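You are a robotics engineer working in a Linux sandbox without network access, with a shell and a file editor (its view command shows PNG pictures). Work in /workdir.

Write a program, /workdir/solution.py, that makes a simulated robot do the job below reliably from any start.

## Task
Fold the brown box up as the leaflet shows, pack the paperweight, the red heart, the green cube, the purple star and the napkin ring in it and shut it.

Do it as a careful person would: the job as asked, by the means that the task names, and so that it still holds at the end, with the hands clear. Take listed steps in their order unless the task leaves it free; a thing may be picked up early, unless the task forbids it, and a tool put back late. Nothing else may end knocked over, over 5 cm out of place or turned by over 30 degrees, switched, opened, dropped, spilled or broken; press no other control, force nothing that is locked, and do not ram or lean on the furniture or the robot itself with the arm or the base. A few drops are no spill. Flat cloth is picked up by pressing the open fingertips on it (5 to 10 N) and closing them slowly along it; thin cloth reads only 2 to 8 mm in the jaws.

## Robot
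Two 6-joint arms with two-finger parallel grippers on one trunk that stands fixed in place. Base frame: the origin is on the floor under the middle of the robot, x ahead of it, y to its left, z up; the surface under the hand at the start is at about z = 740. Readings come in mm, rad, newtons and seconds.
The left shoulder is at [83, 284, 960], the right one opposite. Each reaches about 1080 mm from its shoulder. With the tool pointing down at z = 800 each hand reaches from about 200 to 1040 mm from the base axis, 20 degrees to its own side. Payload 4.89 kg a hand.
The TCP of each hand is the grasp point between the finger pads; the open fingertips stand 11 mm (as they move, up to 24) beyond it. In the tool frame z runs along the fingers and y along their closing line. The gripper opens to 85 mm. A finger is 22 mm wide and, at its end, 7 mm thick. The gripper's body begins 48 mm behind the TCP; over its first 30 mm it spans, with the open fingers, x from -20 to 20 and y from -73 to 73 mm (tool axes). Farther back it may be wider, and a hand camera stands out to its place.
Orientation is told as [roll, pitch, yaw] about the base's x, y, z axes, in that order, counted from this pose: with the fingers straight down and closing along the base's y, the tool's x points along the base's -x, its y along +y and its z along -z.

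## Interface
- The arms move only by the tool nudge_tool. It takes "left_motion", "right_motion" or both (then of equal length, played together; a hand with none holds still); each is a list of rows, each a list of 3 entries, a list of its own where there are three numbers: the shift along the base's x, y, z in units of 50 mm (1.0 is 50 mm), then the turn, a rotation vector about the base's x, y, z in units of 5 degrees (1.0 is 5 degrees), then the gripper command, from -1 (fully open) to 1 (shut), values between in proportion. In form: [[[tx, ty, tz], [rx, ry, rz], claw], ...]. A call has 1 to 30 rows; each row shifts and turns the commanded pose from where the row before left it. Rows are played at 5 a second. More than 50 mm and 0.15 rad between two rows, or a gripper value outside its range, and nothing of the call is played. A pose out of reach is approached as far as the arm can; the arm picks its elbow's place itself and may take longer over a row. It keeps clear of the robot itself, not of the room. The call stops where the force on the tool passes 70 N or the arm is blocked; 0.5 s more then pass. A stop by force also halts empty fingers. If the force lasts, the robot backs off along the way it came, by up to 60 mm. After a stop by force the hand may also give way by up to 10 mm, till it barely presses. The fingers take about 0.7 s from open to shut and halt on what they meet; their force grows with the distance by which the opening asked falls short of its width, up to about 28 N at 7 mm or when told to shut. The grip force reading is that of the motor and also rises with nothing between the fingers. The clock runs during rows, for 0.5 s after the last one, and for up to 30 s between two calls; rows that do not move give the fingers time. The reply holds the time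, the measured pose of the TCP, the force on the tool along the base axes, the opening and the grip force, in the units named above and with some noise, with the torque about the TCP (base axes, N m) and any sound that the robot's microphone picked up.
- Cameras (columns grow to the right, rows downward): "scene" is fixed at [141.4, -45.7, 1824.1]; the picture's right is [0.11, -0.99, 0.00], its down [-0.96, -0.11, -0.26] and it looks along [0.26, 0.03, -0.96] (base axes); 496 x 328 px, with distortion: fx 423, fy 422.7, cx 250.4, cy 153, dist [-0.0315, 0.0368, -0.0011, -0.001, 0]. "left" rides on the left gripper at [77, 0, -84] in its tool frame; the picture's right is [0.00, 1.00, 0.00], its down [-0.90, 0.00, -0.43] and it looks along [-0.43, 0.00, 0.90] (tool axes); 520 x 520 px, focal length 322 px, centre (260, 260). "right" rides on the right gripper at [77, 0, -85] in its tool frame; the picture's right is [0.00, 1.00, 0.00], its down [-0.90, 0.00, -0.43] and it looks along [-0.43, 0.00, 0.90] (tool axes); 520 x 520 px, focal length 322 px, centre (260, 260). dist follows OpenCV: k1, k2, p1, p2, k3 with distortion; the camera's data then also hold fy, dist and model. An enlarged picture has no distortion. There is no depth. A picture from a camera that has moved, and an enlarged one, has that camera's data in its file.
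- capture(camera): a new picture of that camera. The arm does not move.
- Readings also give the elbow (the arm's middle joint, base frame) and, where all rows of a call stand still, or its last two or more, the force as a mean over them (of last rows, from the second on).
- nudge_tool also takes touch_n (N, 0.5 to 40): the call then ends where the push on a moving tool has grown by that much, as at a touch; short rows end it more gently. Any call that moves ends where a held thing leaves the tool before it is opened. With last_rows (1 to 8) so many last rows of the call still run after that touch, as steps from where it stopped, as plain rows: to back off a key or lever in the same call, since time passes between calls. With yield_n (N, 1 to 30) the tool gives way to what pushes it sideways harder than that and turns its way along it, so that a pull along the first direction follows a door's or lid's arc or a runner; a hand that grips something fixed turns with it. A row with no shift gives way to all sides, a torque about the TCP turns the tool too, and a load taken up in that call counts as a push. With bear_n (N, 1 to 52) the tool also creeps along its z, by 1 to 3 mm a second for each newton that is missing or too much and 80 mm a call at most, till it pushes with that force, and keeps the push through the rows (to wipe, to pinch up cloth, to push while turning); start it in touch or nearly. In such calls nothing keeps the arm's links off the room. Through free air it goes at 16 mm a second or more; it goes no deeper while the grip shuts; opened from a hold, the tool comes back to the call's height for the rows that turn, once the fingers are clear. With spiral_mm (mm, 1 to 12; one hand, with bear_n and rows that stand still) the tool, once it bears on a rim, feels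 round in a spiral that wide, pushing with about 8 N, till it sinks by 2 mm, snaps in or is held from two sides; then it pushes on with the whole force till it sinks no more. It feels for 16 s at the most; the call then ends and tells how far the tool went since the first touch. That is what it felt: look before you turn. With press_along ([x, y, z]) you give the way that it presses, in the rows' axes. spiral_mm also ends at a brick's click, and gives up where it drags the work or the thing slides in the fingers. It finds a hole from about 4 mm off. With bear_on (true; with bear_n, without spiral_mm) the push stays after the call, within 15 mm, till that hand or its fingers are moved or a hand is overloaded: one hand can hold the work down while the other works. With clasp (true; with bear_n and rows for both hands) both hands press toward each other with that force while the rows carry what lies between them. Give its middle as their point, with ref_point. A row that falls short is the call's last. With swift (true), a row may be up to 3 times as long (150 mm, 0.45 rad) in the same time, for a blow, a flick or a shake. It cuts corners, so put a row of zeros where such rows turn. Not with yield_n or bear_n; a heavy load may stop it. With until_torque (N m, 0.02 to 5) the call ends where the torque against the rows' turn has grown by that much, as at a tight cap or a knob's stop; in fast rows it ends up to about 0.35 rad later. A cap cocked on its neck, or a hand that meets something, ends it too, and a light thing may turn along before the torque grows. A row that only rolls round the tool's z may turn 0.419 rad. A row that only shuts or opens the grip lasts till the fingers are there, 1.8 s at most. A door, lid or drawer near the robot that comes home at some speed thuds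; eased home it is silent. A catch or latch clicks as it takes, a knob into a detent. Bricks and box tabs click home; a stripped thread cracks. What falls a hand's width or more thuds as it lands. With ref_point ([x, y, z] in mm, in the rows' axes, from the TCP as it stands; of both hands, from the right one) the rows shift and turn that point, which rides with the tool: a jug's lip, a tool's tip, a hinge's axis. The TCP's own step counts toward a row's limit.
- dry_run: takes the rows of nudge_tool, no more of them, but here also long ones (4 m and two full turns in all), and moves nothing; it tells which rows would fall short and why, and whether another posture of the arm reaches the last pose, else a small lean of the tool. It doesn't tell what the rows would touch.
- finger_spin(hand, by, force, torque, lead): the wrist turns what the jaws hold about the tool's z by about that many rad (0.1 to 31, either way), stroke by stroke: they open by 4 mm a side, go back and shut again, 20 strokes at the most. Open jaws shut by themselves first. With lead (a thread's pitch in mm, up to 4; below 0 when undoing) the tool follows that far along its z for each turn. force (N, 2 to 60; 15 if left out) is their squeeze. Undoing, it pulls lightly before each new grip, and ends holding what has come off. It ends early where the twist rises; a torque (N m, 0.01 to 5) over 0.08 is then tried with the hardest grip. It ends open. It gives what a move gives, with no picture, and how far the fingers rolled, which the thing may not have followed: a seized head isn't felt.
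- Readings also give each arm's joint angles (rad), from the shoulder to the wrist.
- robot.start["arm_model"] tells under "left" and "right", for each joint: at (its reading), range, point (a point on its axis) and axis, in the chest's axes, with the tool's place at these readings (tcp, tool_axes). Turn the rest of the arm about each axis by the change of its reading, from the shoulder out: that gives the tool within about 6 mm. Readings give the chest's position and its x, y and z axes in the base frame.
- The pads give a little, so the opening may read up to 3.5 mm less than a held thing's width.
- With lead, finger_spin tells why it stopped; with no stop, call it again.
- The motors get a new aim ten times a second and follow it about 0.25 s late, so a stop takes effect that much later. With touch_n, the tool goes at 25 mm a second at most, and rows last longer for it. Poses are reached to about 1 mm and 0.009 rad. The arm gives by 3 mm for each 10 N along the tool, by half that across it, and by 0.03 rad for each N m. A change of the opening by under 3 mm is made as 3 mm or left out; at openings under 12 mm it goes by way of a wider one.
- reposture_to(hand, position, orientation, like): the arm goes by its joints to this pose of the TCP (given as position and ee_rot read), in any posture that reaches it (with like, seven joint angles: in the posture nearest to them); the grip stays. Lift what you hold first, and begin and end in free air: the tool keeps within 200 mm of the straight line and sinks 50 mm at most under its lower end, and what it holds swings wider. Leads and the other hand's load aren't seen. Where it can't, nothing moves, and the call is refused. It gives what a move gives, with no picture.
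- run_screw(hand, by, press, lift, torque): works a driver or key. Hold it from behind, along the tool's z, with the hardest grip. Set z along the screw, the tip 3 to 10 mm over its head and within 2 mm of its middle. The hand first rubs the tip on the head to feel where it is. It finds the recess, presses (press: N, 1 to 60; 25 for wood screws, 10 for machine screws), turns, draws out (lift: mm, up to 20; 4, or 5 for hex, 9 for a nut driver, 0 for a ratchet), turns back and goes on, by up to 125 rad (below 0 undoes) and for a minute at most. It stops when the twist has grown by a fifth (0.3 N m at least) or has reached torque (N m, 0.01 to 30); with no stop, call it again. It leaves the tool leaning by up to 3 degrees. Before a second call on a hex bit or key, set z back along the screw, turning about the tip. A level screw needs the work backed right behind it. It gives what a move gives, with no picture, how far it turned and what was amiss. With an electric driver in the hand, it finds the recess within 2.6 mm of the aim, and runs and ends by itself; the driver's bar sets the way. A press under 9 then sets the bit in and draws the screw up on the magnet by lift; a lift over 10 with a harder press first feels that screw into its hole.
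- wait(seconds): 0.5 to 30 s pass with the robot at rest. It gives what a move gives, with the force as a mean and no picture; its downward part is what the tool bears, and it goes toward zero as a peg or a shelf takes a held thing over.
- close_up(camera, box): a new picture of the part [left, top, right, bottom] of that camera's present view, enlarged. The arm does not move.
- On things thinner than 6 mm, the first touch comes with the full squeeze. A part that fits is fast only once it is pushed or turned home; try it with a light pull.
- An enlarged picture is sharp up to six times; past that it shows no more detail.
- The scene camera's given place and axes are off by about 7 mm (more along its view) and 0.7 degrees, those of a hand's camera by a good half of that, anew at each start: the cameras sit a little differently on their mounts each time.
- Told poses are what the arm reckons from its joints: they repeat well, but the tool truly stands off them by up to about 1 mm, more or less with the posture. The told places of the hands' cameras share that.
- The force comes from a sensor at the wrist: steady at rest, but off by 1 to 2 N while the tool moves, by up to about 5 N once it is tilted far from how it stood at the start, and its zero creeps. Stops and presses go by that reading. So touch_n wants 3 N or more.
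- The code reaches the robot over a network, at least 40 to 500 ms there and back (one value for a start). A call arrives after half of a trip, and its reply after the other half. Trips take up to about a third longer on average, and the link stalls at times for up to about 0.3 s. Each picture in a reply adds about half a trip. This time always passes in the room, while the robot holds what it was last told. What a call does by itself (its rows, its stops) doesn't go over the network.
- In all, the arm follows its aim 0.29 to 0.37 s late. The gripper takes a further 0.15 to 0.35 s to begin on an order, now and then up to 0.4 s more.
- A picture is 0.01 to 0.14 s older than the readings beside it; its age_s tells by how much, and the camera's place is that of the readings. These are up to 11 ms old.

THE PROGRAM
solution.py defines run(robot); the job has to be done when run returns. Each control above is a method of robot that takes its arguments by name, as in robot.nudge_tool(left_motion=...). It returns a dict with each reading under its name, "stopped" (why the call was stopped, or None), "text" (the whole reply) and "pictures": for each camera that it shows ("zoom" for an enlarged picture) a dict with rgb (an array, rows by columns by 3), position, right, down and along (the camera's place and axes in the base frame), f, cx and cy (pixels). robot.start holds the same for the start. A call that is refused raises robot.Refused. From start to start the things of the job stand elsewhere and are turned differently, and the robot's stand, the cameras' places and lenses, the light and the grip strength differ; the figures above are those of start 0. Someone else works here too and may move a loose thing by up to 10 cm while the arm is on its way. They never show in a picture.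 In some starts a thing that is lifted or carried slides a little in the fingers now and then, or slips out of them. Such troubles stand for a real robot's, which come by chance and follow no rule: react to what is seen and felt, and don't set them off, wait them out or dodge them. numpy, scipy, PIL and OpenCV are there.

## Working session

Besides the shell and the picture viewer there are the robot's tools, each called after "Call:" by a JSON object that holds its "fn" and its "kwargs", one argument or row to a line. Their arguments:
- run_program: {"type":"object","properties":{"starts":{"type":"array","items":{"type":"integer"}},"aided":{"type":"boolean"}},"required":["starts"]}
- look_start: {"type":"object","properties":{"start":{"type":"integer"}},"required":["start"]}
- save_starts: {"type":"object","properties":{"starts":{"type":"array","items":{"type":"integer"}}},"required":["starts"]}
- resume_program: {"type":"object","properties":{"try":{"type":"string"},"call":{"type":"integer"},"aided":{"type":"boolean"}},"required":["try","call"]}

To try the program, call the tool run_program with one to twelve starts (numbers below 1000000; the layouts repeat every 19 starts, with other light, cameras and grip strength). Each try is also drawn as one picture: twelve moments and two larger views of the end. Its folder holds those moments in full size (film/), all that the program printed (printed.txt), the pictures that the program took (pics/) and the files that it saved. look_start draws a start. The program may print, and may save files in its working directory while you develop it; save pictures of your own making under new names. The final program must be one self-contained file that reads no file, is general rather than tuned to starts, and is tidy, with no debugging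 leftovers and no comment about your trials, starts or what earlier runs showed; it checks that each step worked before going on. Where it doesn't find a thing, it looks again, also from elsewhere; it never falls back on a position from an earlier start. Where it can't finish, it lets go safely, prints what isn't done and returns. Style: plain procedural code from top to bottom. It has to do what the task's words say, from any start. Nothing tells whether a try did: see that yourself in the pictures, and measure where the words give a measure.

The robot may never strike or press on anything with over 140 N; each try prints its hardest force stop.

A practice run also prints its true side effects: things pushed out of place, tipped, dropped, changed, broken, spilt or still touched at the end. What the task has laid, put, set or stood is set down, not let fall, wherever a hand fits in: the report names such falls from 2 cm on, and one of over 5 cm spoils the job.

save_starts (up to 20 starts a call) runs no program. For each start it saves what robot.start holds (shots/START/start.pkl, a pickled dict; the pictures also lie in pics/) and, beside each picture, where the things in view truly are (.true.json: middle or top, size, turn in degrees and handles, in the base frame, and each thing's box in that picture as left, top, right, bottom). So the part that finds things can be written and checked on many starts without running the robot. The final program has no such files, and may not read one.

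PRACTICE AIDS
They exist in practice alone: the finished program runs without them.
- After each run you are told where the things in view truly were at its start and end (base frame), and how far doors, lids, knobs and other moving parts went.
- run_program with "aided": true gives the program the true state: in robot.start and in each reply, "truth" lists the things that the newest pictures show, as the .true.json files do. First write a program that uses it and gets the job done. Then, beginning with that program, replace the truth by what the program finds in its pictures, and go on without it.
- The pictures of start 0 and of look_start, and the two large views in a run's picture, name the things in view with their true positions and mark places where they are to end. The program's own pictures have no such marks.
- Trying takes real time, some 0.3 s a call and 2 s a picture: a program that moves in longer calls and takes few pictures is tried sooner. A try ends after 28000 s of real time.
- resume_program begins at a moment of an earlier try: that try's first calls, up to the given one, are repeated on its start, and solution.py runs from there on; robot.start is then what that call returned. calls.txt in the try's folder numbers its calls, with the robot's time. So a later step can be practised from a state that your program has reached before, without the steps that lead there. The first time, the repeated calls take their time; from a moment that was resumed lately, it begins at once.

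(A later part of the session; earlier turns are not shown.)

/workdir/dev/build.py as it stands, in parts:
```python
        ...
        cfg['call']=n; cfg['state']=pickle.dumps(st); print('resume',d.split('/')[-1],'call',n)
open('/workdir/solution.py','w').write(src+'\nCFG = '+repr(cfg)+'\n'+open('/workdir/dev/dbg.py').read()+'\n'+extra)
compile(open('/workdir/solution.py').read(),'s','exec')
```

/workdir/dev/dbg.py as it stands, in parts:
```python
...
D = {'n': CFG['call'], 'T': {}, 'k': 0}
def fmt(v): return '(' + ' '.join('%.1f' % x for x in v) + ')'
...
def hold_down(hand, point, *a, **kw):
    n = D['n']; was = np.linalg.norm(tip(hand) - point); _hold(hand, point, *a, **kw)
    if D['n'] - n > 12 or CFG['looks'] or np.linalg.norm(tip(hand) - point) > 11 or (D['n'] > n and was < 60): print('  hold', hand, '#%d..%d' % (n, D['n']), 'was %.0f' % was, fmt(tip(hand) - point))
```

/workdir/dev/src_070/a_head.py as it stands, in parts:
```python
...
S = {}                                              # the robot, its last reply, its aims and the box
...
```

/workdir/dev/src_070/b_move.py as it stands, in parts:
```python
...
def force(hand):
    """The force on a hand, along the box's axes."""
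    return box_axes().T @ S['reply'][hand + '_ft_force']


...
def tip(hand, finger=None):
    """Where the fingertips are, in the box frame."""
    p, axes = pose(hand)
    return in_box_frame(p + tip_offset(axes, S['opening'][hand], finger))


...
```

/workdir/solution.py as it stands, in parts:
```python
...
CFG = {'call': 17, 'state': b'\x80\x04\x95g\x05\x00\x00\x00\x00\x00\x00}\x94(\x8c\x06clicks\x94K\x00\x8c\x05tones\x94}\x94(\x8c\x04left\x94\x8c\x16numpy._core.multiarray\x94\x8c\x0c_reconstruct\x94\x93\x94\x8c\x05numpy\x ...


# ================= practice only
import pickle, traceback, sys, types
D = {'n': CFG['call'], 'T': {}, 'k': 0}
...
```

Call:
{"fn": "resume_program", "kwargs": {
  "try": "070_start1910",
  "call": 85,
  "aided": true
}}

```text
start 1910: the program ran to its end; ended at 570 s after 127 calls; force stops 0; side effects: none; picture: runs/079_start1910/film.png
truly, at the start (base frame, mm): brown box middle [499.0, -239.0, 741.0], turned 155.0 degrees; paperweight middle [390.0, 87.0, 757.0], turned -8.0 degrees; brown box inside top [499.0, -241.0, 743.0], turned 155.0 degrees; red heart middle [321.0, 140.0, 757.0], turned 3.0 degrees; green cube middle [403.0, 174.0, 762.0], turned 14.0 degrees; purple star middle [333.0, 230.0, 757.0], turned 25.0 degrees; napkin ring middle [415.0, 261.0, 759.0], turned 36.0 degrees; box leaflet middle [797.0, -197.0, 873.0], turned -77.0 degrees; brown box left side middle [602.0, -286.0, 741.0], turned to 0.0 degrees (shut 90.0, open 0.0); brown box left front ear middle [651.0, -179.0, 741.0], turned to -0.0 degrees (shut 90.0, open 0.0); brown box left back ear middle [553.0, -393.0, 741.0], turned to 0.0 degrees (shut 90.0, open 0.0); teal t-shirt middle [707.0, 469.0, 786.0], its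 own corners (two of the hem, then the upper outer ends) [[712.0, 496.0, 786.0], [614.0, 458.0, 741.0], [690.0, 495.0, 741.0], [780.0, 349.0, 741.0]], the middle of its top edge [695.0, 440.0, 747.0], 12% lying open; brown box front wall middle [549.0, -131.0, 741.0], turned to -0.0 degrees (shut 90.0, open 0.0); brown box wall top middle [561.0, -104.0, 741.0], turned to -0.0 degrees (shut 90.0, open 0.0); brown box back wall middle [450.0, -347.0, 741.0], turned to -0.0 degrees (shut 90.0, open 0.0); brown box inner wall middle [573.0, -77.0, 741.0], turned to -0.0 degrees (shut 90.0, open 0.0)
truly, at the end (base frame, mm): brown box middle [451.0, -261.0, 742.0], turned 178.0 degrees; paperweight middle [390.0, 87.0, 757.0], turned -8.0 degrees; brown box inside top [451.0, -263.0, 743.0], turned 178.0 degrees; red heart middle [321.0, 140.0, 757.0], turned 3.0 degrees; brown box wall top middle [454.0, -173.0, 794.0], turned to 91.3 degrees (shut 90.0, open 0.0); brown box inner wall middle [454.0, -177.0, 768.0], turned to 87.9 degrees (shut 90.0, open 0.0); brown box front wall middle [454.0, -169.0, 768.0], turned to 89.5 degrees (shut 90.0, open 0.0); brown box right side middle [364.0, -258.0, 768.0], turned to 89.5 degrees (shut 90.0, open 0.0); brown box right front ear middle [396.0, -171.0, 768.0], turned to 89.6 degrees (shut 90.0, open 0.0); brown box left side middle [537.0, -264.0, 768.0], turned to 89.5 degrees (shut 90.0, open 0.0); brown box right back ear middle [390.0, -346.0, 768.0], turned to 92.3 degrees (shut 90.0, open 0.0); brown box left back ear middle [505.0, -349.0, 768.0], turned to 93.7 degrees (shut 90.0, open 0.0); brown box back wall middle [447.0, -379.0, 742.0], turned to -0.2 degrees (shut 90.0, open 0.0); brown box lid middle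 [443.0, -492.0, 741.0], turned to 0.1 degrees (shut 90.0, open 0.0); brown box lid flap middle [439.0, -601.0, 742.0], turned to 0.1 degrees (shut 90.0, open 0.0); brown box right lid wing middle [340.0, -492.0, 742.0], turned to 0.0 degrees (shut 90.0, open 0.0)
truly, parts that move: brown box left side turns from 90 (shut) to 0 (open) degrees: 0 at the start, 0 to 147.7 on the way, 89.5 at the end; brown box left front ear turns from 90 (shut) to 0 (open) degrees: -0 at the start, -31.1 to 159.8 on the way, 89.6 at the end; brown box left back ear turns from 90 (shut) to 0 (open) degrees: 0 at the start, -31.1 to 159.7 on the way, 93.7 at the end; brown box front wall turns from 90 (shut) to 0 (open) degrees: -0 at the start, -0 to 92.7 on the way, 89.5 at the end; brown box wall top turns from 90 (shut) to 0 (open) degrees: -0 at the start, -0 to 92.6 on the way, 91.3 at the end; brown box back wall turns from 90 (shut) to 0 (open) degrees: -0 at the start, -2.1 to 0.4 on the way, -0.2 at the end; brown box inner wall turns from 90 (shut) to 0 (open) degrees: -0 at the start, -0 to 122.1 on the way, 87.9 at the end; brown box right side turns from 90 (shut) to 0 (open) degrees: 83.5 at the start, 78.5 to 89.5 on the way, 89.5 at the end
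  look 1 r 441.3 -258.5 -1.7 far side=74 q 0.98/197 | true 441 -257 -2 t0 LS=73 RBE=-7 RFE=-7 RS=84
  look 2 l 441.4 -258.9 -1.7 q 0.81/121 | true 441 -257 -2 t0 LS=73 RBE=-7 RFE=-7 RS=84
  hold right #87..96 was 281 (0.4 -0.3 6.2)
  look 3 r 444.9 -259.7 -3.1 q 0.95/185 | true 445 -259 -3 t0 LFE=-8 LS=72 RBE=-6 RFE=-7 RS=84
  hold left #100..110 was 95 (-4.3 0.5 6.5)
   bent back true 447 -259 -2 t0 LBE=-7 LFE=-8 LS=72 RFE=-7 RS=83
  hold left #115..115 was 7 (-3.5 -0.6 6.5)
  look 4 r 447.4 -260.6 -2.3 far side=87 q 0.95/190 | true 447 -260 -2 t0 LBE=-14 LFE=-14 LS=87 RBE=-6 RFE=-7 RS=83
== fold_ears #123 x=447 y=-261 yaw=-2 far side=87 near side=83 
  hold left #123..123 was 9 (-5.4 0.2 6.6)
  look 5 r 447.6 -260.7 -2.4 far side=82 near side=79 q 0.98/197 | true 448 -260 -2 t0 LBE=94 LFE=-14 LS=82 RBE=92 RFE=-6 RS=79
  look 6 r 446.9 -259.9 -2.4 q 0.97/219 | true 447 -259 -2 t0 LBE=94 LFE=-14 LS=82 RBE=92 RFE=-6 RS=79
  look 7 l 447.5 -260.3 -2.4 q 0.86/121 | true 447 -259 -2 t0 LBE=94 LFE=-14 LS=82 RBE=92 RFE=-6 RS=79
  hold right #140..147 was 282 (0.5 0.5 6.4)
  look 8 l 448.2 -260.6 -2.2 far side=82 near side=78 q 0.84/122 | true 448 -260 -2 t0 LBE=94 LFE=94 LS=82 RBE=92 RFE=94 RS=78
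== raise_front_wall #159 
  look 9 l 448.2 -261.0 -2.2 q 0.84/125 | true 448 -260 -2 t0 LBE=94 LFE=94 LS=82 RBE=92 RFE=94 RS=78
  hold right #161..161 was 6 (0.0 0.7 6.4)
  look 10 l 448.9 -261.7 -2.2 front=49 q 0.70/111 | true 449 -261 -2 t0 FW=41 LBE=94 LFE=94 LS=82 RBE=92 RFE=94 RS=78
== roll_inner_wall #177 front=49 
== lock_inner_wall #192 
  look 11 l 450.6 -262.6 -2.1 front=89 q 0.98/149 | true 451 -261 -2 t0 FW=90 LBE=94 LFE=90 LS=90 RBE=92 RFE=90 RS=90
== end #212 t=569
```

```bash
cd /workdir; cat dev/ends.py; python3 dev/ends.py 070; python3 - <<'E'
p='dev/dbg.py'; s=open(p).read()
a=s[s.index("    if D['n'] - n > 12 or CFG['looks'] or np.linalg.norm(tip(hand) - point) > 11"):]
s=s.replace(a,"""    if D['n'] - n > 12 or CFG['looks'] or np.linalg.norm(tip(hand) - point) > 11 or (D['n'] > n and was < 60) or S['reply'][hand + '_width'] > S['opening'][hand] + 3: print('  hold', hand, '#%d..%d' % (n, D['n']), 'was %.0f' % was, fmt(tip(hand) - point), 'w %.0f' % S['reply'][hand + '_width'])
_ffp = fold_flat_panel
def fold_flat_panel(name, *a):
    try: _ffp(name, *a)
    finally:
        if 'side' in name: print('  ', name[:4], '%.0f' % S['box'][name], 'L', fmt(tip('left') - V * 55), 'w %.0f f %.0f' % (S['reply']['left_width'], force('left')[2]))
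""")
open(p,'w').write(s)
E
python3 dev/build.py : looks=0 stops=0 only=zzz
```

```text
"""ends.py NNN: for each start of a run, the last look into the open box, the last hand-camera picture and the end view."""
import sys,glob,cv2,numpy as np
cols=[]
for d in sorted(glob.glob('/workdir/runs/%s_*'%sys.argv[1]),key=lambda d:int(d.split('start')[1])):
    L=sorted(glob.glob(d+'/pics/*_left.png'))
    a=cv2.resize(cv2.imread(L[-2])[50:330,130:410],(230,230),interpolation=cv2.INTER_AREA)
    b=cv2.resize(cv2.imread(L[-1])[80:360,30:310],(230,230),interpolation=cv2.INTER_AREA)
    f=cv2.imread(d+'/film.png')[600:1000,100:560]; c=cv2.resize(f,(230,200),interpolation=cv2.INTER_AREA)
    cv2.putText(a,d.split('start')[1],(4,20),0,0.7,(0,255,255),2)
    cols.append(np.vstack([a,b,c]))
while len(cols)>6 and len(cols)%6: cols.append(cols[0]*0)
cv2.imwrite('/workdir/view/s.png',np.vstack([np.hstack(cols[i:i+6]) for i in range(0,len(cols),6)]))
```

View /workdir/view/s.png

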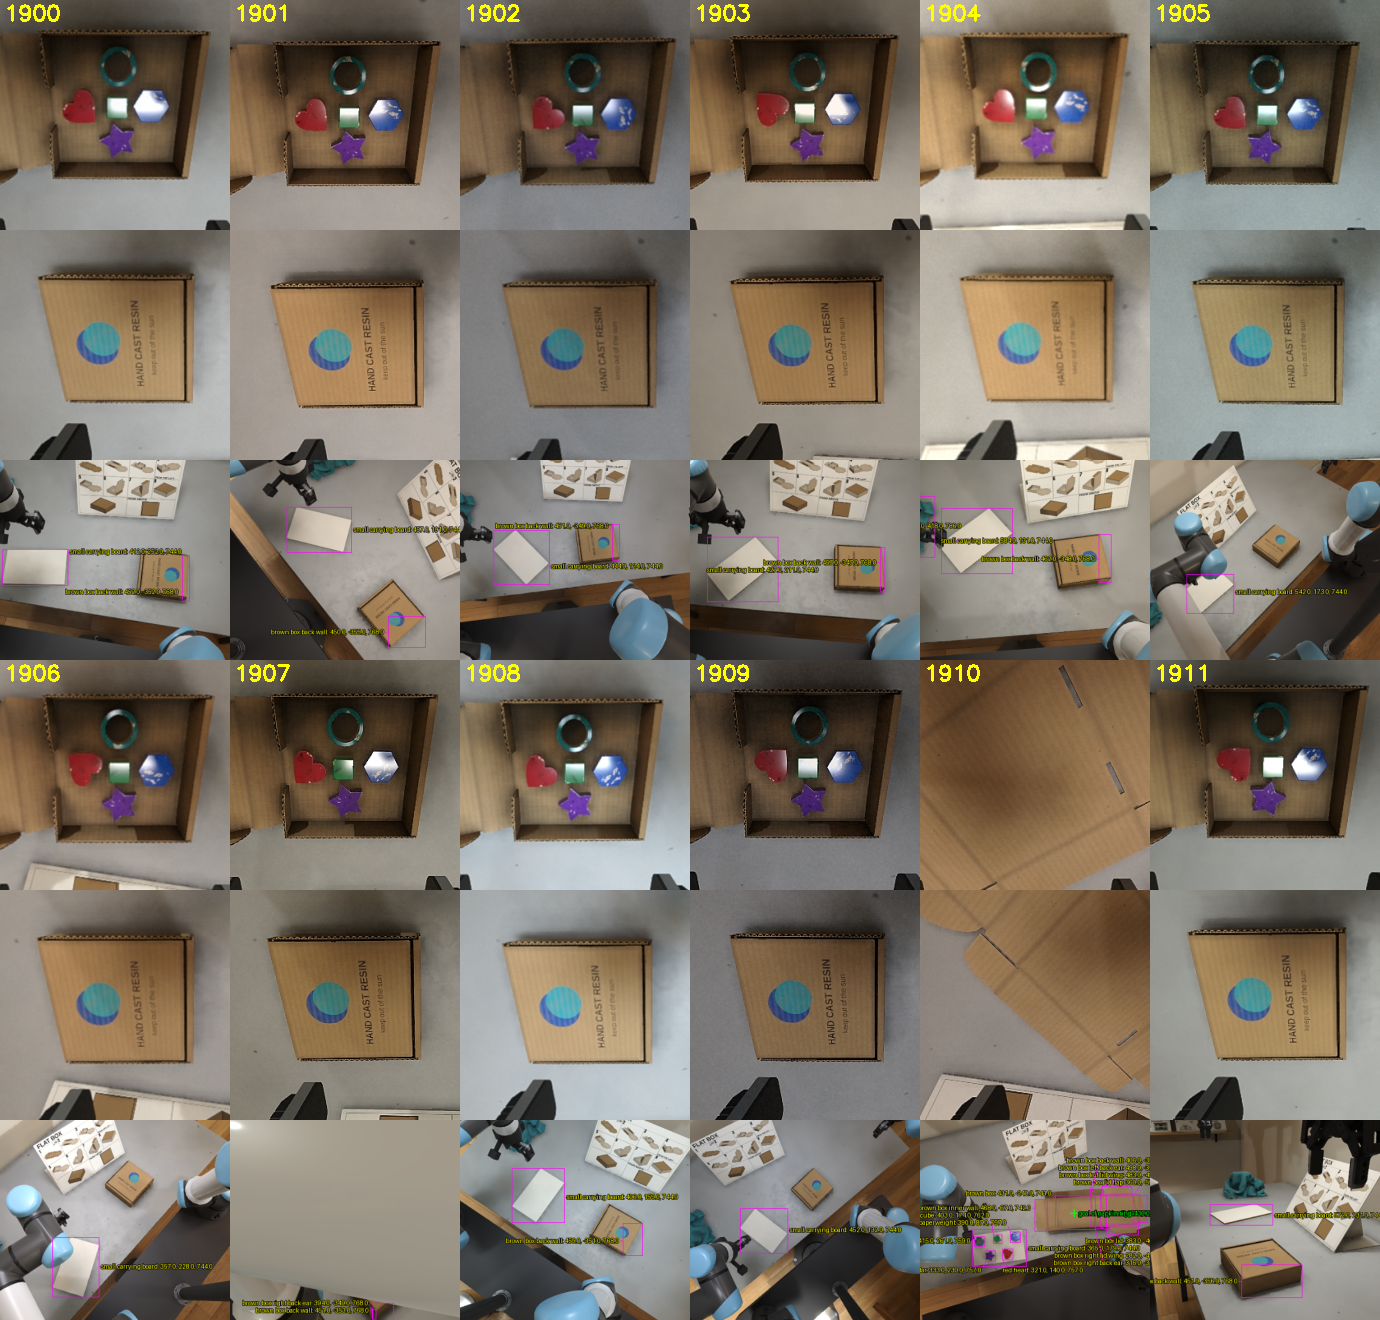

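Call:
{"fn": "run_program", "kwargs": {
  "starts": [1912,1913,1914,1915,1916,1917,1918,3810]
}}

```text
start 1912: the program ran to its end; ended at 879 s after 365 calls; force stops 0; side effects: none; picture: runs/080_start1912/film.png
truly, at the start (base frame, mm): brown box middle [326.0, -185.0, 741.0], turned 177.0 degrees; paperweight middle [403.0, 153.0, 757.0], turned -124.0 degrees; brown box inside top [326.0, -187.0, 743.0], turned 177.0 degrees; red heart middle [481.0, 192.0, 757.0], turned -113.0 degrees; green cube middle [476.0, 104.0, 762.0], turned -102.0 degrees; purple star middle [558.0, 142.0, 757.0], turned -91.0 degrees; napkin ring middle [549.0, 55.0, 759.0], turned -80.0 degrees; box leaflet middle [827.0, -176.0, 873.0], turned -92.0 degrees; teal t-shirt middle [657.0, 418.0, 786.0], its own corners (two of the hem, then the upper outer ends) [[662.0, 446.0, 786.0], [564.0, 408.0, 741.0], [640.0, 444.0, 741.0], [730.0, 299.0, 741.0]], the middle of its top edge [645.0, 389.0, 747.0], 12% lying open; brown box left side middle [439.0, -191.0, 741.0], turned to -0.0 degrees (shut 90.0, open 0.0); brown box left back ear middle [434.0, -308.0, 741.0], turned to 0.0 degrees (shut 90.0, open 0.0); brown box left front ear middle [445.0, -73.0, 741.0], turned to -0.0 degrees (shut 90.0, open 0.0); small carrying board middle [497.0, 135.0, 744.0], turned -124.0 degrees; brown box left lid wing middle [418.0, -425.0, 741.0], turned to 0.0 degrees (shut 90.0, open 0.0)
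truly, at the end (base frame, mm): brown box middle [453.0, -259.0, 741.0], turned -178.0 degrees; small carrying board middle [497.0, 135.0, 744.0], turned -124.0 degrees; brown box back wall middle [456.0, -352.0, 768.0], turned to 87.7 degrees (shut 90.0, open 0.0); teal t-shirt middle [657.0, 418.0, 786.0], its own corners (two of the hem, then the upper outer ends) [[662.0, 446.0, 786.0], [564.0, 408.0, 741.0], [640.0, 444.0, 741.0], [730.0, 299.0, 741.0]], the middle of its top edge [645.0, 389.0, 747.0], 12% lying open
truly, parts that move: brown box left side turns from 90 (shut) to 0 (open) degrees: -0 at the start, -0 to 146.1 on the way, 89.4 at the end; brown box left back ear turns from 90 (shut) to 0 (open) degrees: 0 at the start, -27.3 to 159.4 on the way, 89.5 at the end; brown box left front ear turns from 90 (shut) to 0 (open) degrees: -0 at the start, -27.3 to 157.9 on the way, 89.6 at the end; brown box left lid wing turns from 90 (shut) to 0 (open) degrees: 0 at the start, 0 to 154.8 on the way, 90.2 at the end; brown box lid flap turns from 90 (shut) to 0 (open) degrees: 0 at the start, 0 to 104.3 on the way, 86.7 at the end; brown box lid turns from 90 (shut) to 0 (open) degrees: 0 at the start, -1.3 to 93 on the way, 93 at the end; brown box right side turns from 90 (shut) to 0 (open) degrees: -0 at the start, -0 to 146.5 on the way, 89.4 at the end; brown box front wall turns from 90 (shut) to 0 (open) degrees: -0 at the start, -0 to 92.4 on the way, 89.5 at the end
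== survey #0 
== fold_sides #17 x=326 y=-186 yaw=-3 
  look 1 r 326.1 -185.9 -2.7 q 0.66/118 | 
  look 2 r 325.1 -186.1 -3.2 far side=85 q 0.64/114 | 
   far  85 L (1.2 -1.3 6.0) w 30 f 41
   near 85 L (0.3 -1.0 5.8) w 32 f 39
== fold_ears #79 x=448 y=-260 yaw=2 far side=85 near side=85 
== raise_front_wall #115 
== roll_inner_wall #133 front=49 
== lock_inner_wall #147 
== fold_back_wall #167 
== fold_wings_and_f #180 floor=34 
== set_tray_down #241 far wing=90 near wing=90 flap=60 
== pack_things #252 back=31 
== shut_lid #342 
  lid fit 88/92/90:389,0.92 
== end #365 t=879

start 1913: the program ran to its end; ended at 604 s after 234 calls; force stops 0; side effects: box lid is still touched; picture: runs/080_start1913/film.png
truly, at the start (base frame, mm): brown box middle [550.0, -73.0, 741.0], turned -154.0 degrees; paperweight middle [550.0, 355.0, 757.0], turned 106.0 degrees; brown box inside top [551.0, -74.0, 743.0], turned -154.0 degrees; red heart middle [530.0, 270.0, 757.0], turned 117.0 degrees; green cube middle [466.0, 331.0, 762.0], turned 128.0 degrees; purple star middle [443.0, 244.0, 757.0], turned 139.0 degrees; napkin ring middle [381.0, 306.0, 759.0], turned 150.0 degrees; brown box back wall middle [601.0, -179.0, 741.0], turned to -0.0 degrees (shut 90.0, open 0.0); brown box right side middle [448.0, -122.0, 741.0], turned to 0.0 degrees (shut 90.0, open 0.0); brown box left side middle [652.0, -23.0, 741.0], turned to 0.0 degrees (shut 90.0, open 0.0); brown box front wall middle [498.0, 34.0, 741.0], turned to -0.0 degrees (shut 90.0, open 0.0); brown box right back ear middle [500.0, -228.0, 741.0], turned to 0.0 degrees (shut 90.0, open 0.0); brown box left back ear middle [703.0, -129.0, 741.0], turned to 0.0 degrees (shut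 90.0, open 0.0); brown box wall top middle [485.0, 60.0, 741.0], turned to -0.0 degrees (shut 90.0, open 0.0); brown box right front ear middle [397.0, -17.0, 741.0], turned to -0.0 degrees (shut 90.0, open 0.0); brown box left front ear middle [600.0, 82.0, 741.0], turned to -0.0 degrees (shut 90.0, open 0.0)
truly, at the end (base frame, mm): brown box middle [453.0, -285.0, 796.0], turned -179.0 degrees; paperweight middle [550.0, 355.0, 757.0], turned 106.0 degrees; brown box inside top [453.0, -287.0, 796.0], turned -179.0 degrees; red heart middle [530.0, 270.0, 757.0], turned 117.0 degrees; green cube middle [466.0, 331.0, 762.0], turned 128.0 degrees; purple star middle [443.0, 244.0, 757.0], turned 139.0 degrees; napkin ring middle [381.0, 306.0, 759.0], turned 150.0 degrees; brown box back wall middle [455.0, -385.0, 741.0], turned to 36.0 degrees (shut 90.0, open 0.0); brown box lid middle [456.0, -498.0, 741.0], turned to 0.2 degrees (shut 90.0, open 0.0); brown box left back ear middle [512.0, -371.0, 765.0], turned to 90.9 degrees (shut 90.0, open 0.0); brown box right back ear middle [397.0, -372.0, 766.0], turned to 91.9 degrees (shut 90.0, open 0.0); brown box left lid wing middle [537.0, -501.0, 762.0], turned to 92.3 degrees (shut 90.0, open 0.0); brown box right lid wing middle [374.0, -503.0, 762.0], turned to 89.7 degrees (shut 90.0, open 0.0); brown box left side middle [540.0, -299.0, 817.0], turned to 89.3 degrees (shut 90.0, open 0.0); brown box right side middle [367.0, -302.0, 817.0], turned to 89.3 degrees (shut 90.0, open 0.0); brown box lid flap middle [458.0, -607.0, 742.0], turned to 0.1 degrees (shut 90.0, open 0.0)
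truly, parts that move: brown box back wall turns from 90 (shut) to 0 (open) degrees: -0 at the start, -0.1 to 90.5 on the way, 36 at the end; brown box right side turns from 90 (shut) to 0 (open) degrees: 0 at the start, 0 to 143.2 on the way, 89.3 at the end; brown box left side turns from 90 (shut) to 0 (open) degrees: 0 at the start, 0 to 145.5 on the way, 89.3 at the end; brown box front wall turns from 90 (shut) to 0 (open) degrees: -0 at the start, -0 to 92.9 on the way, 89.5 at the end; brown box right back ear turns from 90 (shut) to 0 (open) degrees: 0 at the start, -19.2 to 159.1 on the way, 91.9 at the end; brown box left back ear turns from 90 (shut) to 0 (open) degrees: 0 at the start, -25.5 to 157.6 on the way, 90.9 at the end; brown box wall top turns from 90 (shut) to 0 (open) degrees: -0 at the start, -0 to 92.3 on the way, 88.5 at the end; brown box right front ear turns from 90 (shut) to 0 (open) degrees: -0 at the start, -19.2 to 159.9 on the way, 89.6 at the end
== survey #0 
== fold_sides #17 x=549 y=-73 yaw=26 
   near 83 L (-0.7 -0.1 6.3) w 32 f 40
  look 5 r 447.3 -261.4 1.3 q 0.64/121 | 
  look 6 r 445.9 -261.9 0.5 far side=85 q 0.64/125 | 
   far  85 L (1.8 0.4 6.3) w 32 f 40
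== fold_ears #80 x=446 y=-262 yaw=0 far side=85 near side=82 
  look 7 r 446.3 -262.2 0.5 far side=80 near side=78 q 0.65/131 | 
  look 8 r 446.2 -261.3 0.4 q 0.66/151 | 
== raise_front_wall #116 
== roll_inner_wall #134 front=48 
== lock_inner_wall #148 
== fold_back_wall #168 
== fold_wings_and_f #181 floor=35 
line 488, in look_at_box < line 1247, in look_at_box < line 803, in look < line 562, in fold_flat_panel < line 1307, in fold_flat_panel < line 809, in fold_wings_and_flap < line 1290, in run <run_path>.Failed: the box was not recognised
#232 {'left': ('(5.2 -168.7 2.3)', '(-2.0 2.8 39.0)'), 'right': ('(20.4 -259.6 380.5)', '(0.7 -0.6 -0.3)')}

start 1914: the program ran to its end; ended at 988 s after 418 calls; force stops 0; side effects: none; picture: runs/080_start1914/film.png
truly, at the start (base frame, mm): brown box middle [475.0, -246.0, 741.0], turned -154.0 degrees; paperweight middle [449.0, 40.0, 757.0], turned -9.0 degrees; brown box inside top [476.0, -247.0, 743.0], turned -154.0 degrees; red heart middle [381.0, 94.0, 757.0], turned 2.0 degrees; green cube middle [463.0, 127.0, 762.0], turned 13.0 degrees; purple star middle [393.0, 184.0, 757.0], turned 24.0 degrees; napkin ring middle [476.0, 214.0, 759.0], turned 35.0 degrees; brown box left side middle [577.0, -196.0, 741.0], turned to 0.0 degrees (shut 90.0, open 0.0); box leaflet middle [790.0, -206.0, 873.0], turned -86.0 degrees; brown box left back ear middle [628.0, -302.0, 741.0], turned to 0.0 degrees (shut 90.0, open 0.0); brown box left front ear middle [526.0, -91.0, 741.0], turned to -0.0 degrees (shut 90.0, open 0.0); brown box back wall middle [527.0, -352.0, 741.0], turned to -0.0 degrees (shut 90.0, open 0.0); brown box front wall middle [424.0, -139.0, 741.0], turned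 to -0.0 degrees (shut 90.0, open 0.0); brown box wall top middle [411.0, -112.0, 741.0], turned to -0.0 degrees (shut 90.0, open 0.0); brown box left lid wing middle [670.0, -412.0, 741.0], turned to 0.0 degrees (shut 90.0, open 0.0); brown box inner wall middle [398.0, -86.0, 741.0], turned to -0.0 degrees (shut 90.0, open 0.0)
truly, at the end (base frame, mm): brown box middle [448.0, -259.0, 741.0], turned -180.0 degrees; small carrying board middle [425.0, 132.0, 744.0], turned -9.0 degrees; brown box back wall middle [448.0, -351.0, 768.0], turned to 87.7 degrees (shut 90.0, open 0.0)
truly, parts that move: brown box left side turns from 90 (shut) to 0 (open) degrees: 0 at the start, 0 to 145.9 on the way, 89.5 at the end; brown box left back ear turns from 90 (shut) to 0 (open) degrees: 0 at the start, -26.6 to 157.4 on the way, 89.6 at the end; brown box left front ear turns from 90 (shut) to 0 (open) degrees: -0 at the start, -26.6 to 158.7 on the way, 89.6 at the end; brown box back wall turns from 90 (shut) to 0 (open) degrees: -0 at the start, -0.3 to 90.5 on the way, 87.7 at the end; brown box front wall turns from 90 (shut) to 0 (open) degrees: -0 at the start, -0 to 92.9 on the way, 89.5 at the end; brown box wall top turns from 90 (shut) to 0 (open) degrees: -0 at the start, -0 to 91.9 on the way, 86.4 at the end; brown box left lid wing turns from 90 (shut) to 0 (open) degrees: 0 at the start, 0 to 155.9 on the way, 90.8 at the end; brown box inner wall turns from 90 (shut) to 0 (open) degrees: -0 at the start, -0 to 122.9 on the way, 92.9 at the end
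== survey #0 
== fold_sides #17 x=475 y=-245 yaw=26 
   near 84 L (-0.9 -0.5 6.6) w 32 f 40
   far  85 L (0.4 -0.2 6.7) w 32 f 39
== fold_ears #79 x=446 y=-261 yaw=0 far side=85 near side=84 
== raise_front_wall #115 
== roll_inner_wall #133 front=50 
== lock_inner_wall #147 
== fold_back_wall #167 
== fold_wings_and_f #180 floor=35 
== set_tray_down #241 far wing=91 near wing=90 flap=60 
== pack_things #252 back=31 
  paperweight planned 42.1 got 42.9 calls 263..264 tip (4.3 299.8 65.1)
  purple star planned 45.1 got 46.4 calls 341..342 tip (33.9 64.9 105.7)
  grip purple star (9.7 146.3) side (-0.3 1.0) w 45 room 30 #348
  grip purple star (53.7 -5.5) side (-1.0 0.1) w 45 room 14 #363
== shut_lid #395 
  lid fit 88/92/90:340,0.88 
== end #418 t=988

start 1915: the program ran to its end; ended at 1015 s after 364 calls; force stops 0; side effects: none; picture: runs/080_start1915/film.png
truly, at the start (base frame, mm): brown box middle [428.0, -198.0, 741.0], turned 147.0 degrees; paperweight middle [599.0, 207.0, 757.0], turned 68.0 degrees; brown box inside top [427.0, -199.0, 743.0], turned 147.0 degrees; red heart middle [530.0, 153.0, 757.0], turned 79.0 degrees; green cube middle [518.0, 240.0, 762.0], turned 90.0 degrees; purple star middle [446.0, 187.0, 757.0], turned 101.0 degrees; napkin ring middle [437.0, 274.0, 759.0], turned 112.0 degrees; brown box left side middle [523.0, -259.0, 741.0], turned to -0.0 degrees (shut 90.0, open 0.0); brown box left front ear middle [587.0, -161.0, 741.0], turned to -0.0 degrees (shut 90.0, open 0.0); box leaflet middle [798.0, -90.0, 873.0], turned -88.0 degrees; brown box left back ear middle [459.0, -358.0, 741.0], turned to 0.0 degrees (shut 90.0, open 0.0); small carrying board middle [503.0, 205.0, 744.0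], turned 68.0 degrees; brown box front wall middle [493.0, -99.0, 741.0], turned to -0.0 degrees (shut 90.0, open 0.0); brown box wall top middle [509.0, -73.0, 741.0], turned to -0.0 degrees (shut 90.0, open 0.0); teal t-shirt middle [657.0, 518.0, 786.0], its own corners (two of the hem, then the upper outer ends) [[662.0, 546.0, 786.0], [564.0, 508.0, 741.0], [640.0, 544.0, 741.0], [730.0, 399.0, 741.0]], the middle of its top edge [645.0, 489.0, 747.0], 12% lying open; brown box inner wall middle [525.0, -49.0, 741.0], turned to -0.0 degrees (shut 90.0, open 0.0)
truly, at the end (base frame, mm): brown box middle [453.0, -254.0, 741.0], turned -178.0 degrees; small carrying board middle [503.0, 205.0, 744.0], turned 68.0 degrees; brown box back wall middle [455.0, -347.0, 768.0], turned to 88.0 degrees (shut 90.0, open 0.0); brown box right back ear middle [398.0, -343.0, 768.0], turned to 92.1 degrees (shut 90.0, open 0.0)
truly, parts that move: brown box left side turns from 90 (shut) to 0 (open) degrees: -0 at the start, -0 to 146.7 on the way, 89.5 at the end; brown box left front ear turns from 90 (shut) to 0 (open) degrees: -0 at the start, -27.9 to 159.5 on the way, 89.6 at the end; brown box left back ear turns from 90 (shut) to 0 (open) degrees: 0 at the start, -27.9 to 159.1 on the way, 92 at the end; brown box front wall turns from 90 (shut) to 0 (open) degrees: -0 at the start, -0 to 92.7 on the way, 89.5 at the end; brown box wall top turns from 90 (shut) to 0 (open) degrees: -0 at the start, -0 to 92.1 on the way, 86.4 at the end; brown box inner wall turns from 90 (shut) to 0 (open) degrees: -0 at the start, -0 to 123.2 on the way, 92.8 at the end; brown box left lid wing turns from 90 (shut) to 0 (open) degrees: 0 at the start, 0 to 155.9 on the way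, 91.6 at the end; brown box lid flap turns from 90 (shut) to 0 (open) degrees: 0 at the start, 0 to 106.9 on the way, 86.7 at the end
== survey #0 
== fold_sides #17 x=429 y=-197 yaw=-33 
   far  86 L (0.5 1.9 6.6) w 32 f 41
   near 84 L (-0.9 -1.1 6.4) w 32 f 38
== fold_ears #80 x=451 y=-261 yaw=2 far side=85 near side=84 
== raise_front_wall #116 
== roll_inner_wall #134 front=49 
== lock_inner_wall #148 
== fold_back_wall #168 
== fold_wings_and_f #181 floor=35 
== set_tray_down #242 far wing=91 near wing=90 flap=62 
== pack_things #253 back=31 
== shut_lid #341 
  lid fit 88/92/90:316,0.83 
== end #364 t=1015

start 1916: the program ran to its end; ended at 901 s after 367 calls; force stops 0; side effects: none; picture: runs/080_start1916/film.png
truly, at the start (base frame, mm): brown box middle [422.0, -279.0, 741.0], turned -165.0 degrees; paperweight middle [552.0, 273.0, 757.0], turned -165.0 degrees; brown box inside top [423.0, -281.0, 743.0], turned -165.0 degrees; red heart middle [636.0, 251.0, 757.0], turned -154.0 degrees; green cube middle [574.0, 188.0, 762.0], turned -143.0 degrees; purple star middle [660.0, 163.0, 757.0], turned -132.0 degrees; napkin ring middle [596.0, 103.0, 759.0], turned -121.0 degrees; box leaflet middle [735.0, -203.0, 873.0], turned -81.0 degrees; brown box left side middle [531.0, -249.0, 741.0], turned to -0.0 degrees (shut 90.0, open 0.0); brown box left front ear middle [500.0, -136.0, 741.0], turned to -0.0 degrees (shut 90.0, open 0.0); small carrying board middle [611.0, 198.0, 744.0], turned -165.0 degrees; brown box left back ear middle [562.0, -362.0, 741.0], turned to 0.0 degrees (shut 90.0, open 0.0); brown box front wall middle [391.0, -165.0, 741.0], turned to -0.0 degrees (shut 90.0, open 0.0); teal t-shirt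 middle [707.0, 469.0, 786.0], its own corners (two of the hem, then the upper outer ends) [[712.0, 496.0, 786.0], [614.0, 458.0, 741.0], [690.0, 495.0, 741.0], [780.0, 349.0, 741.0]], the middle of its top edge [695.0, 440.0, 747.0], 12% lying open; brown box wall top middle [383.0, -136.0, 741.0], turned to -0.0 degrees (shut 90.0, open 0.0); brown box inner wall middle [375.0, -108.0, 741.0], turned to -0.0 degrees (shut 90.0, open 0.0)
truly, at the end (base frame, mm): brown box middle [454.0, -259.0, 741.0], turned -178.0 degrees; small carrying board middle [611.0, 198.0, 744.0], turned -165.0 degrees; brown box back wall middle [457.0, -351.0, 768.0], turned to 87.8 degrees (shut 90.0, open 0.0); brown box right back ear middle [399.0, -348.0, 768.0], turned to 90.7 degrees (shut 90.0, open 0.0)
truly, parts that move: brown box left side turns from 90 (shut) to 0 (open) degrees: -0 at the start, -0 to 145.1 on the way, 89.4 at the end; brown box left front ear turns from 90 (shut) to 0 (open) degrees: -0 at the start, -24.4 to 159.1 on the way, 89.6 at the end; brown box left back ear turns from 90 (shut) to 0 (open) degrees: 0 at the start, -24.4 to 158.8 on the way, 91.2 at the end; brown box front wall turns from 90 (shut) to 0 (open) degrees: -0 at the start, -0 to 92.9 on the way, 89.5 at the end; brown box wall top turns from 90 (shut) to 0 (open) degrees: -0 at the start, -0 to 92.6 on the way, 87 at the end; brown box inner wall turns from 90 (shut) to 0 (open) degrees: -0 at the start, -0 to 122.8 on the way, 92.2 at the end; brown box right lid wing turns from 90 (shut) to 0 (open) degrees: 0 at the start, 0 to 154.4 on the way, 90.3 at the end; brown box lid flap turns from 90 (shut) to 0 (open) degrees: 0 at the start, 0 to 108.1 on the way, 86.8 at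 the end
== survey #0 
== fold_sides #17 x=423 y=-279 yaw=15 
   far  85 L (1.4 0.3 7.0) w 32 f 40
   near 84 L (-0.2 -0.2 6.6) w 32 f 39
== fold_ears #82 x=450 y=-261 yaw=2 far side=85 near side=84 
== raise_front_wall #118 
== roll_inner_wall #136 front=49 
== lock_inner_wall #150 
== fold_back_wall #170 
== fold_wings_and_f #183 floor=34 
== set_tray_down #245 far wing=90 near wing=91 flap=61 
== pack_things #256 back=33 
== shut_lid #344 
  lid fit 88/92/90:354,0.91 
== end #367 t=901

start 1917: the program ran to its end; ended at 967 s after 375 calls; force stops 0; side effects: none; picture: runs/080_start1917/film.png
truly, at the start (base frame, mm): brown box middle [374.0, -252.0, 741.0], turned -160.0 degrees; paperweight middle [609.0, 160.0, 757.0], turned 75.0 degrees; brown box inside top [375.0, -254.0, 743.0], turned -160.0 degrees; red heart middle [547.0, 98.0, 757.0], turned 86.0 degrees; green cube middle [524.0, 183.0, 762.0], turned 97.0 degrees; purple star middle [459.0, 120.0, 757.0], turned 108.0 degrees; napkin ring middle [439.0, 206.0, 759.0], turned 119.0 degrees; teal t-shirt middle [657.0, 418.0, 786.0], its own corners (two of the hem, then the upper outer ends) [[662.0, 446.0, 786.0], [564.0, 408.0, 741.0], [640.0, 444.0, 741.0], [730.0, 299.0, 741.0]], the middle of its top edge [645.0, 389.0, 747.0], 12% lying open; box leaflet middle [706.0, -248.0, 873.0], turned -90.0 degrees; brown box left side middle [480.0, -212.0, 741.0], turned to 0.0 degrees (shut 90.0, open 0.0); brown box left back ear middle [521.0, -323.0, 741.0], turned to 0.0 degrees (shut 90.0, open 0.0); brown box back wall middle [416.0, -363.0, 741.0], turned to -0.0 degrees (shut 90.0, open 0.0); brown box left front ear middle [439.0, -102.0, 741.0], turned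 to -0.0 degrees (shut 90.0, open 0.0); small carrying board middle [514.0, 146.0, 744.0], turned 75.0 degrees; brown box left lid wing middle [553.0, -436.0, 741.0], turned to 0.0 degrees (shut 90.0, open 0.0); brown box front wall middle [333.0, -141.0, 741.0], turned to -0.0 degrees (shut 90.0, open 0.0)
truly, at the end (base frame, mm): brown box middle [456.0, -258.0, 741.0], turned -177.0 degrees; small carrying board middle [514.0, 146.0, 744.0], turned 75.0 degrees; brown box back wall middle [461.0, -350.0, 768.0], turned to 87.8 degrees (shut 90.0, open 0.0); teal t-shirt middle [657.0, 418.0, 786.0], its own corners (two of the hem, then the upper outer ends) [[662.0, 446.0, 786.0], [564.0, 408.0, 741.0], [640.0, 444.0, 741.0], [730.0, 299.0, 741.0]], the middle of its top edge [645.0, 389.0, 747.0], 12% lying open
truly, parts that move: brown box left side turns from 90 (shut) to 0 (open) degrees: 0 at the start, 0 to 145.5 on the way, 89.4 at the end; brown box left back ear turns from 90 (shut) to 0 (open) degrees: 0 at the start, -25.5 to 156.9 on the way, 90 at the end; brown box back wall turns from 90 (shut) to 0 (open) degrees: -0 at the start, -0.4 to 90.5 on the way, 87.8 at the end; brown box left front ear turns from 90 (shut) to 0 (open) degrees: -0 at the start, -25.6 to 157.5 on the way, 89.6 at the end; brown box left lid wing turns from 90 (shut) to 0 (open) degrees: 0 at the start, 0 to 154.3 on the way, 90.3 at the end; brown box front wall turns from 90 (shut) to 0 (open) degrees: -0 at the start, -0.1 to 92.6 on the way, 89.5 at the end; brown box lid flap turns from 90 (shut) to 0 (open) degrees: 0 at the start, 0 to 107.4 on the way, 86.6 at the end; brown box right lid wing turns from 90 (shut) to 0 (open) degrees: 0 at the start, 0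 to 152.2 on the way, 89.1 at the end
== survey #0 
== fold_sides #17 x=374 y=-253 yaw=21 
   far  85 L (0.4 0.4 7.0) w 32 f 40
   near 83 L (-0.7 -0.8 6.7) w 32 f 39
== fold_ears #81 x=451 y=-261 yaw=2 far side=85 near side=83 
== raise_front_wall #117 
== roll_inner_wall #135 front=48 
== lock_inner_wall #150 
== fold_back_wall #170 
== fold_wings_and_f #183 floor=34 
== set_tray_down #247 far wing=90 near wing=90 flap=58 
== pack_things #258 back=33 
== shut_lid #352 
  lid fit 88/92/90:296,0.78 
== end #375 t=967

start 1918: the program ran to its end; ended at 923 s after 368 calls; force stops 0; side effects: none; picture: runs/080_start1918/film.png
truly, at the start (base frame, mm): brown box middle [501.0, -143.0, 741.0], turned 146.0 degrees; paperweight middle [606.0, 132.0, 757.0], turned -17.0 degrees; brown box inside top [500.0, -144.0, 743.0], turned 146.0 degrees; red heart middle [546.0, 195.0, 757.0], turned -6.0 degrees; green cube middle [631.0, 216.0, 762.0], turned 5.0 degrees; purple star middle [570.0, 283.0, 757.0], turned 16.0 degrees; napkin ring middle [657.0, 300.0, 759.0], turned 27.0 degrees; brown box left side middle [594.0, -206.0, 741.0], turned to 0.0 degrees (shut 90.0, open 0.0); brown box front wall middle [567.0, -45.0, 741.0], turned to -0.0 degrees (shut 90.0, open 0.0); small carrying board middle [595.0, 227.0, 744.0], turned -17.0 degrees; brown box left front ear middle [660.0, -109.0, 741.0], turned to -0.0 degrees (shut 90.0, open 0.0); brown box wall top middle [584.0, -20.0, 741.0], turned to -0.0 degrees (shut 90.0, open 0.0); brown box right side middle [407.0, -79.0, 741.0], turned to 0.0 degrees (shut 90.0, open 0.0); brown box inner wall middle [601.0, 4.0, 741.0], turned to -0.0 degrees (shut 90.0, open 0.0);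 brown box back wall middle [434.0, -240.0, 741.0], turned to -0.0 degrees (shut 90.0, open 0.0); brown box right front ear middle [473.0, 18.0, 741.0], turned to -0.0 degrees (shut 90.0, open 0.0)
truly, at the end (base frame, mm): brown box middle [451.0, -257.0, 741.0], turned 178.0 degrees; small carrying board middle [595.0, 227.0, 744.0], turned -17.0 degrees; brown box back wall middle [448.0, -350.0, 768.0], turned to 87.8 degrees (shut 90.0, open 0.0)
truly, parts that move: brown box left side turns from 90 (shut) to 0 (open) degrees: 0 at the start, 0 to 145.7 on the way, 89.4 at the end; brown box front wall turns from 90 (shut) to 0 (open) degrees: -0 at the start, -0 to 92.7 on the way, 89.5 at the end; brown box left front ear turns from 90 (shut) to 0 (open) degrees: -0 at the start, -26 to 159 on the way, 89.6 at the end; brown box wall top turns from 90 (shut) to 0 (open) degrees: -0 at the start, -0 to 92 on the way, 86 at the end; brown box right side turns from 90 (shut) to 0 (open) degrees: 0 at the start, 0 to 140.7 on the way, 89.4 at the end; brown box inner wall turns from 90 (shut) to 0 (open) degrees: -0 at the start, -1 to 122.7 on the way, 93.2 at the end; brown box back wall turns from 90 (shut) to 0 (open) degrees: -0 at the start, -0.5 to 90.5 on the way, 87.8 at the end; brown box right front ear turns from 90 (shut) to 0 (open) degrees: -0 at the start, -12.5 to 156.7 on the way, 89.6 at the end
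== survey #0 
== fold_sides #17 x=501 y=-142 yaw=-35 
  hook True #24..41 (-101.5 -35.9 40.1) (-6.2 -0.5 3.6)
   near 82 L (-1.2 1.0 6.1) w 32 f 39
   far  85 L (1.4 -0.5 6.0) w 32 f 40
== fold_ears #85 x=446 y=-263 yaw=-0 far side=85 near side=81 
== raise_front_wall #121 
== roll_inner_wall #139 front=48 
== lock_inner_wall #152 
== fold_back_wall #172 
== fold_wings_and_f #185 floor=35 
== set_tray_down #246 far wing=90 near wing=90 flap=59 
== pack_things #257 back=31 
== shut_lid #345 
  lid fit 88/89/90:333,0.87 
== end #368 t=923

start 3810: the program ran to its end; ended at 892 s after 369 calls; force stops 0; side effects: none; picture: runs/080_start3810/film.png
truly, at the start (base frame, mm): brown box middle [499.0, -239.0, 741.0], turned 155.0 degrees; paperweight middle [390.0, 86.0, 757.0], turned -8.0 degrees; brown box inside top [499.0, -241.0, 743.0], turned 155.0 degrees; red heart middle [321.0, 140.0, 757.0], turned 3.0 degrees; green cube middle [403.0, 174.0, 762.0], turned 14.0 degrees; purple star middle [333.0, 230.0, 757.0], turned 25.0 degrees; napkin ring middle [415.0, 261.0, 759.0], turned 36.0 degrees; brown box front wall middle [549.0, -132.0, 741.0], turned to -0.0 degrees (shut 90.0, open 0.0); brown box wall top middle [561.0, -104.0, 741.0], turned to -0.0 degrees (shut 90.0, open 0.0); brown box inner wall middle [573.0, -78.0, 741.0], turned to -0.0 degrees (shut 90.0, open 0.0); small carrying board middle [365.0, 179.0, 744.0], turned -8.0 degrees; brown box right front ear middle [445.0, -85.0, 741.0], turned to -0.0 degrees (shut 90.0, open 0.0); brown box left front ear middle [651.0, -179.0, 741.0], turned to -0.0 degrees (shut 90.0, open 0.0); box leaflet middle [797.0, -198.0, 873.0], turned -77.0 degrees; brown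 box right side middle [396.0, -192.0, 741.0], turned to 0.0 degrees (shut 90.0, open 0.0); brown box left side middle [602.0, -286.0, 741.0], turned to 0.0 degrees (shut 90.0, open 0.0)
truly, at the end (base frame, mm): brown box middle [451.0, -257.0, 741.0], turned -178.0 degrees; small carrying board middle [365.0, 179.0, 744.0], turned -8.0 degrees; brown box back wall middle [454.0, -350.0, 768.0], turned to 87.9 degrees (shut 90.0, open 0.0); brown box right back ear middle [396.0, -347.0, 768.0], turned to 91.0 degrees (shut 90.0, open 0.0)
truly, parts that move: brown box front wall turns from 90 (shut) to 0 (open) degrees: -0 at the start, -0 to 91.9 on the way, 89.5 at the end; brown box wall top turns from 90 (shut) to 0 (open) degrees: -0 at the start, -0 to 91.9 on the way, 86.3 at the end; brown box inner wall turns from 90 (shut) to 0 (open) degrees: -0 at the start, -0 to 124.4 on the way, 92.9 at the end; brown box right front ear turns from 90 (shut) to 0 (open) degrees: -0 at the start, -16.6 to 160 on the way, 89.6 at the end; brown box left front ear turns from 90 (shut) to 0 (open) degrees: -0 at the start, -27.9 to 158.5 on the way, 89.6 at the end; brown box right side turns from 90 (shut) to 0 (open) degrees: 0 at the start, 0 to 142.2 on the way, 89.5 at the end; brown box left side turns from 90 (shut) to 0 (open) degrees: 0 at the start, 0 to 146.8 on the way, 89.5 at the end; brown box lid flap turns from 90 (shut) to 0 (open) degrees: 0 at the start, 0 to 106.5 on the way, 86.5 at the end
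== survey #0 
== fold_sides #17 x=498 y=-239 yaw=-24 
   near 83 L (-0.6 0.6 6.2) w 33 f 40
   far  85 L (2.0 -0.6 6.3) w 32 f 41
== fold_ears #82 x=446 y=-261 yaw=1 far side=85 near side=82 
== raise_front_wall #118 
== roll_inner_wall #136 front=47 
== lock_inner_wall #150 
== fold_back_wall #170 
== fold_wings_and_f #183 floor=35 
== set_tray_down #245 far wing=90 near wing=91 flap=60 
== pack_things #256 back=31 
== shut_lid #346 
  lid fit 88/92/90:281,0.80 
== end #369 t=892
```

```bash
cd /workdir; ls runs/080_start1913/ runs/080_start1913/pics | tr '\n' ' '; cat dev/pp.py; cat dev/sheet.py
```

```text
runs/080_start1913/: calls.txt film film.png look_001.png look_002.png look_003.png look_004.png look_005.png look_006.png look_007.png look_008.png look_009.png look_010.png look_011.png look_012.png look_013.png look_014.png look_015.png look_016.png look_017.png look_018.png look_019.png pics printed.txt solution.py state_fold_back_wall.pkl state_fold_ears.pkl state_fold_sides.pkl state_fold_wings_and_flap.pkl state_lock_inner_wall.pkl state_raise_front_wall.pkl state_roll_inner_wall.pkl state_survey.pkl  runs/080_start1913/pics: 000_left.json 000_left.png 000_right.json 000_right.png 000_scene.json 000_scene.png 002_left.json 002_left.png 003_right.json 003_right.png 007_left.json 007_left.png 010_left.json 010_left.png 013_left.json 013_left.png 017_right.json 017_right.png 019_right.json 019_right.png 022_right.json 022_right.png 032_right.json 032_right.png 057_right.json 057_right.png 063_right.json 063_right.png 074_right.json 074_right.png 083_right.json 083_right.png 105_right.json 105_right.png 120_right.json 120_right.png 126_right.json 126_right.png 134_left.json 134_left.png 148_left.json 148_left.png 150_left.json 150_left.png 168_left.json 168_left.png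 206_left.json 206_left.png 209_right.json 209_right.png 220_right.json 220_right.png 228_right.json 228_right.png 230_right.json 230_right.png 232_right.json 232_right.png 249_right.json 249_right.png 251_right.json 251_right.png 253_right.json 253_right.png 271_right.json 271_right.png 273_right.json 273_right.png 275_right.json 275_right.png 276_scene.json 276_scene.png 277_zoom.json 277_zoom.png """pp.py RUNDIR n n n ...: sheet of the program's own pictures."""
import sys,glob,cv2,numpy as np
ims=[]
d=None
for a in sys.argv[1:]:
    if 'start' in a: d=a; continue
    f=glob.glob('/workdir/runs/%s/pics/%03d_*.png'%(d,int(a)))[0]
    im=cv2.resize(cv2.imread(f),(260,260),interpolation=cv2.INTER_AREA)
    cv2.putText(im,d.split('start')[1]+':'+a,(4,18),0,0.55,(0,255,255),2); ims.append(im)
while len(ims)%6: ims.append(ims[0]*0)
cv2.imwrite('/workdir/view/s.png',np.vstack([np.hstack(ims[i:i+6]) for i in range(0,len(ims),6)]))
import sys,glob,cv2,numpy as np
d=sorted(glob.glob('/workdir/runs/*'))[-1] if len(sys.argv)<2 or sys.argv[1]=='-' else glob.glob('/workdir/runs/%s*'%sys.argv[1])[0]
fs=sorted(glob.glob(d+'/look_*.png'))
if len(sys.argv)>2: fs=[fs[i-1 if i>0 else i] for i in eval(sys.argv[2])]
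def ld(f):
    im=cv2.imread(f); h,w=im.shape[:2]
    if h==w: im=im[:400]
    return cv2.resize(im,(468,360) if h==w else (468,310),interpolation=cv2.INTER_AREA) if h==w else cv2.copyMakeBorder(cv2.resize(im,(468,310),interpolation=cv2.INTER_AREA),0,50,0,0,0)
ims=[ld(f) for f in fs]
nc=min(len(ims),3)
while len(ims)%nc: ims.append(ims[0]*0)
cv2.imwrite('/workdir/view/s.png',np.vstack([np.hstack(ims[i:i+nc]) for i in range(0,len(ims),nc)]))
print(d,len(fs))
```

```bash
cd /workdir && python3 - <<'E'
import cv2,numpy as np
d='runs/080_start1913/'
ims=[cv2.imread(d+f) for f in ['look_017.png','look_018.png','look_019.png','pics/253_right.png','pics/271_right.png','pics/273_right.png']]
ims=[cv2.resize(i,(440,440)) for i in ims]
cv2.imwrite('view/s.png',np.vstack([np.hstack(ims[:3]),np.hstack(ims[3:])]))
E
```

```text
(no output)
```

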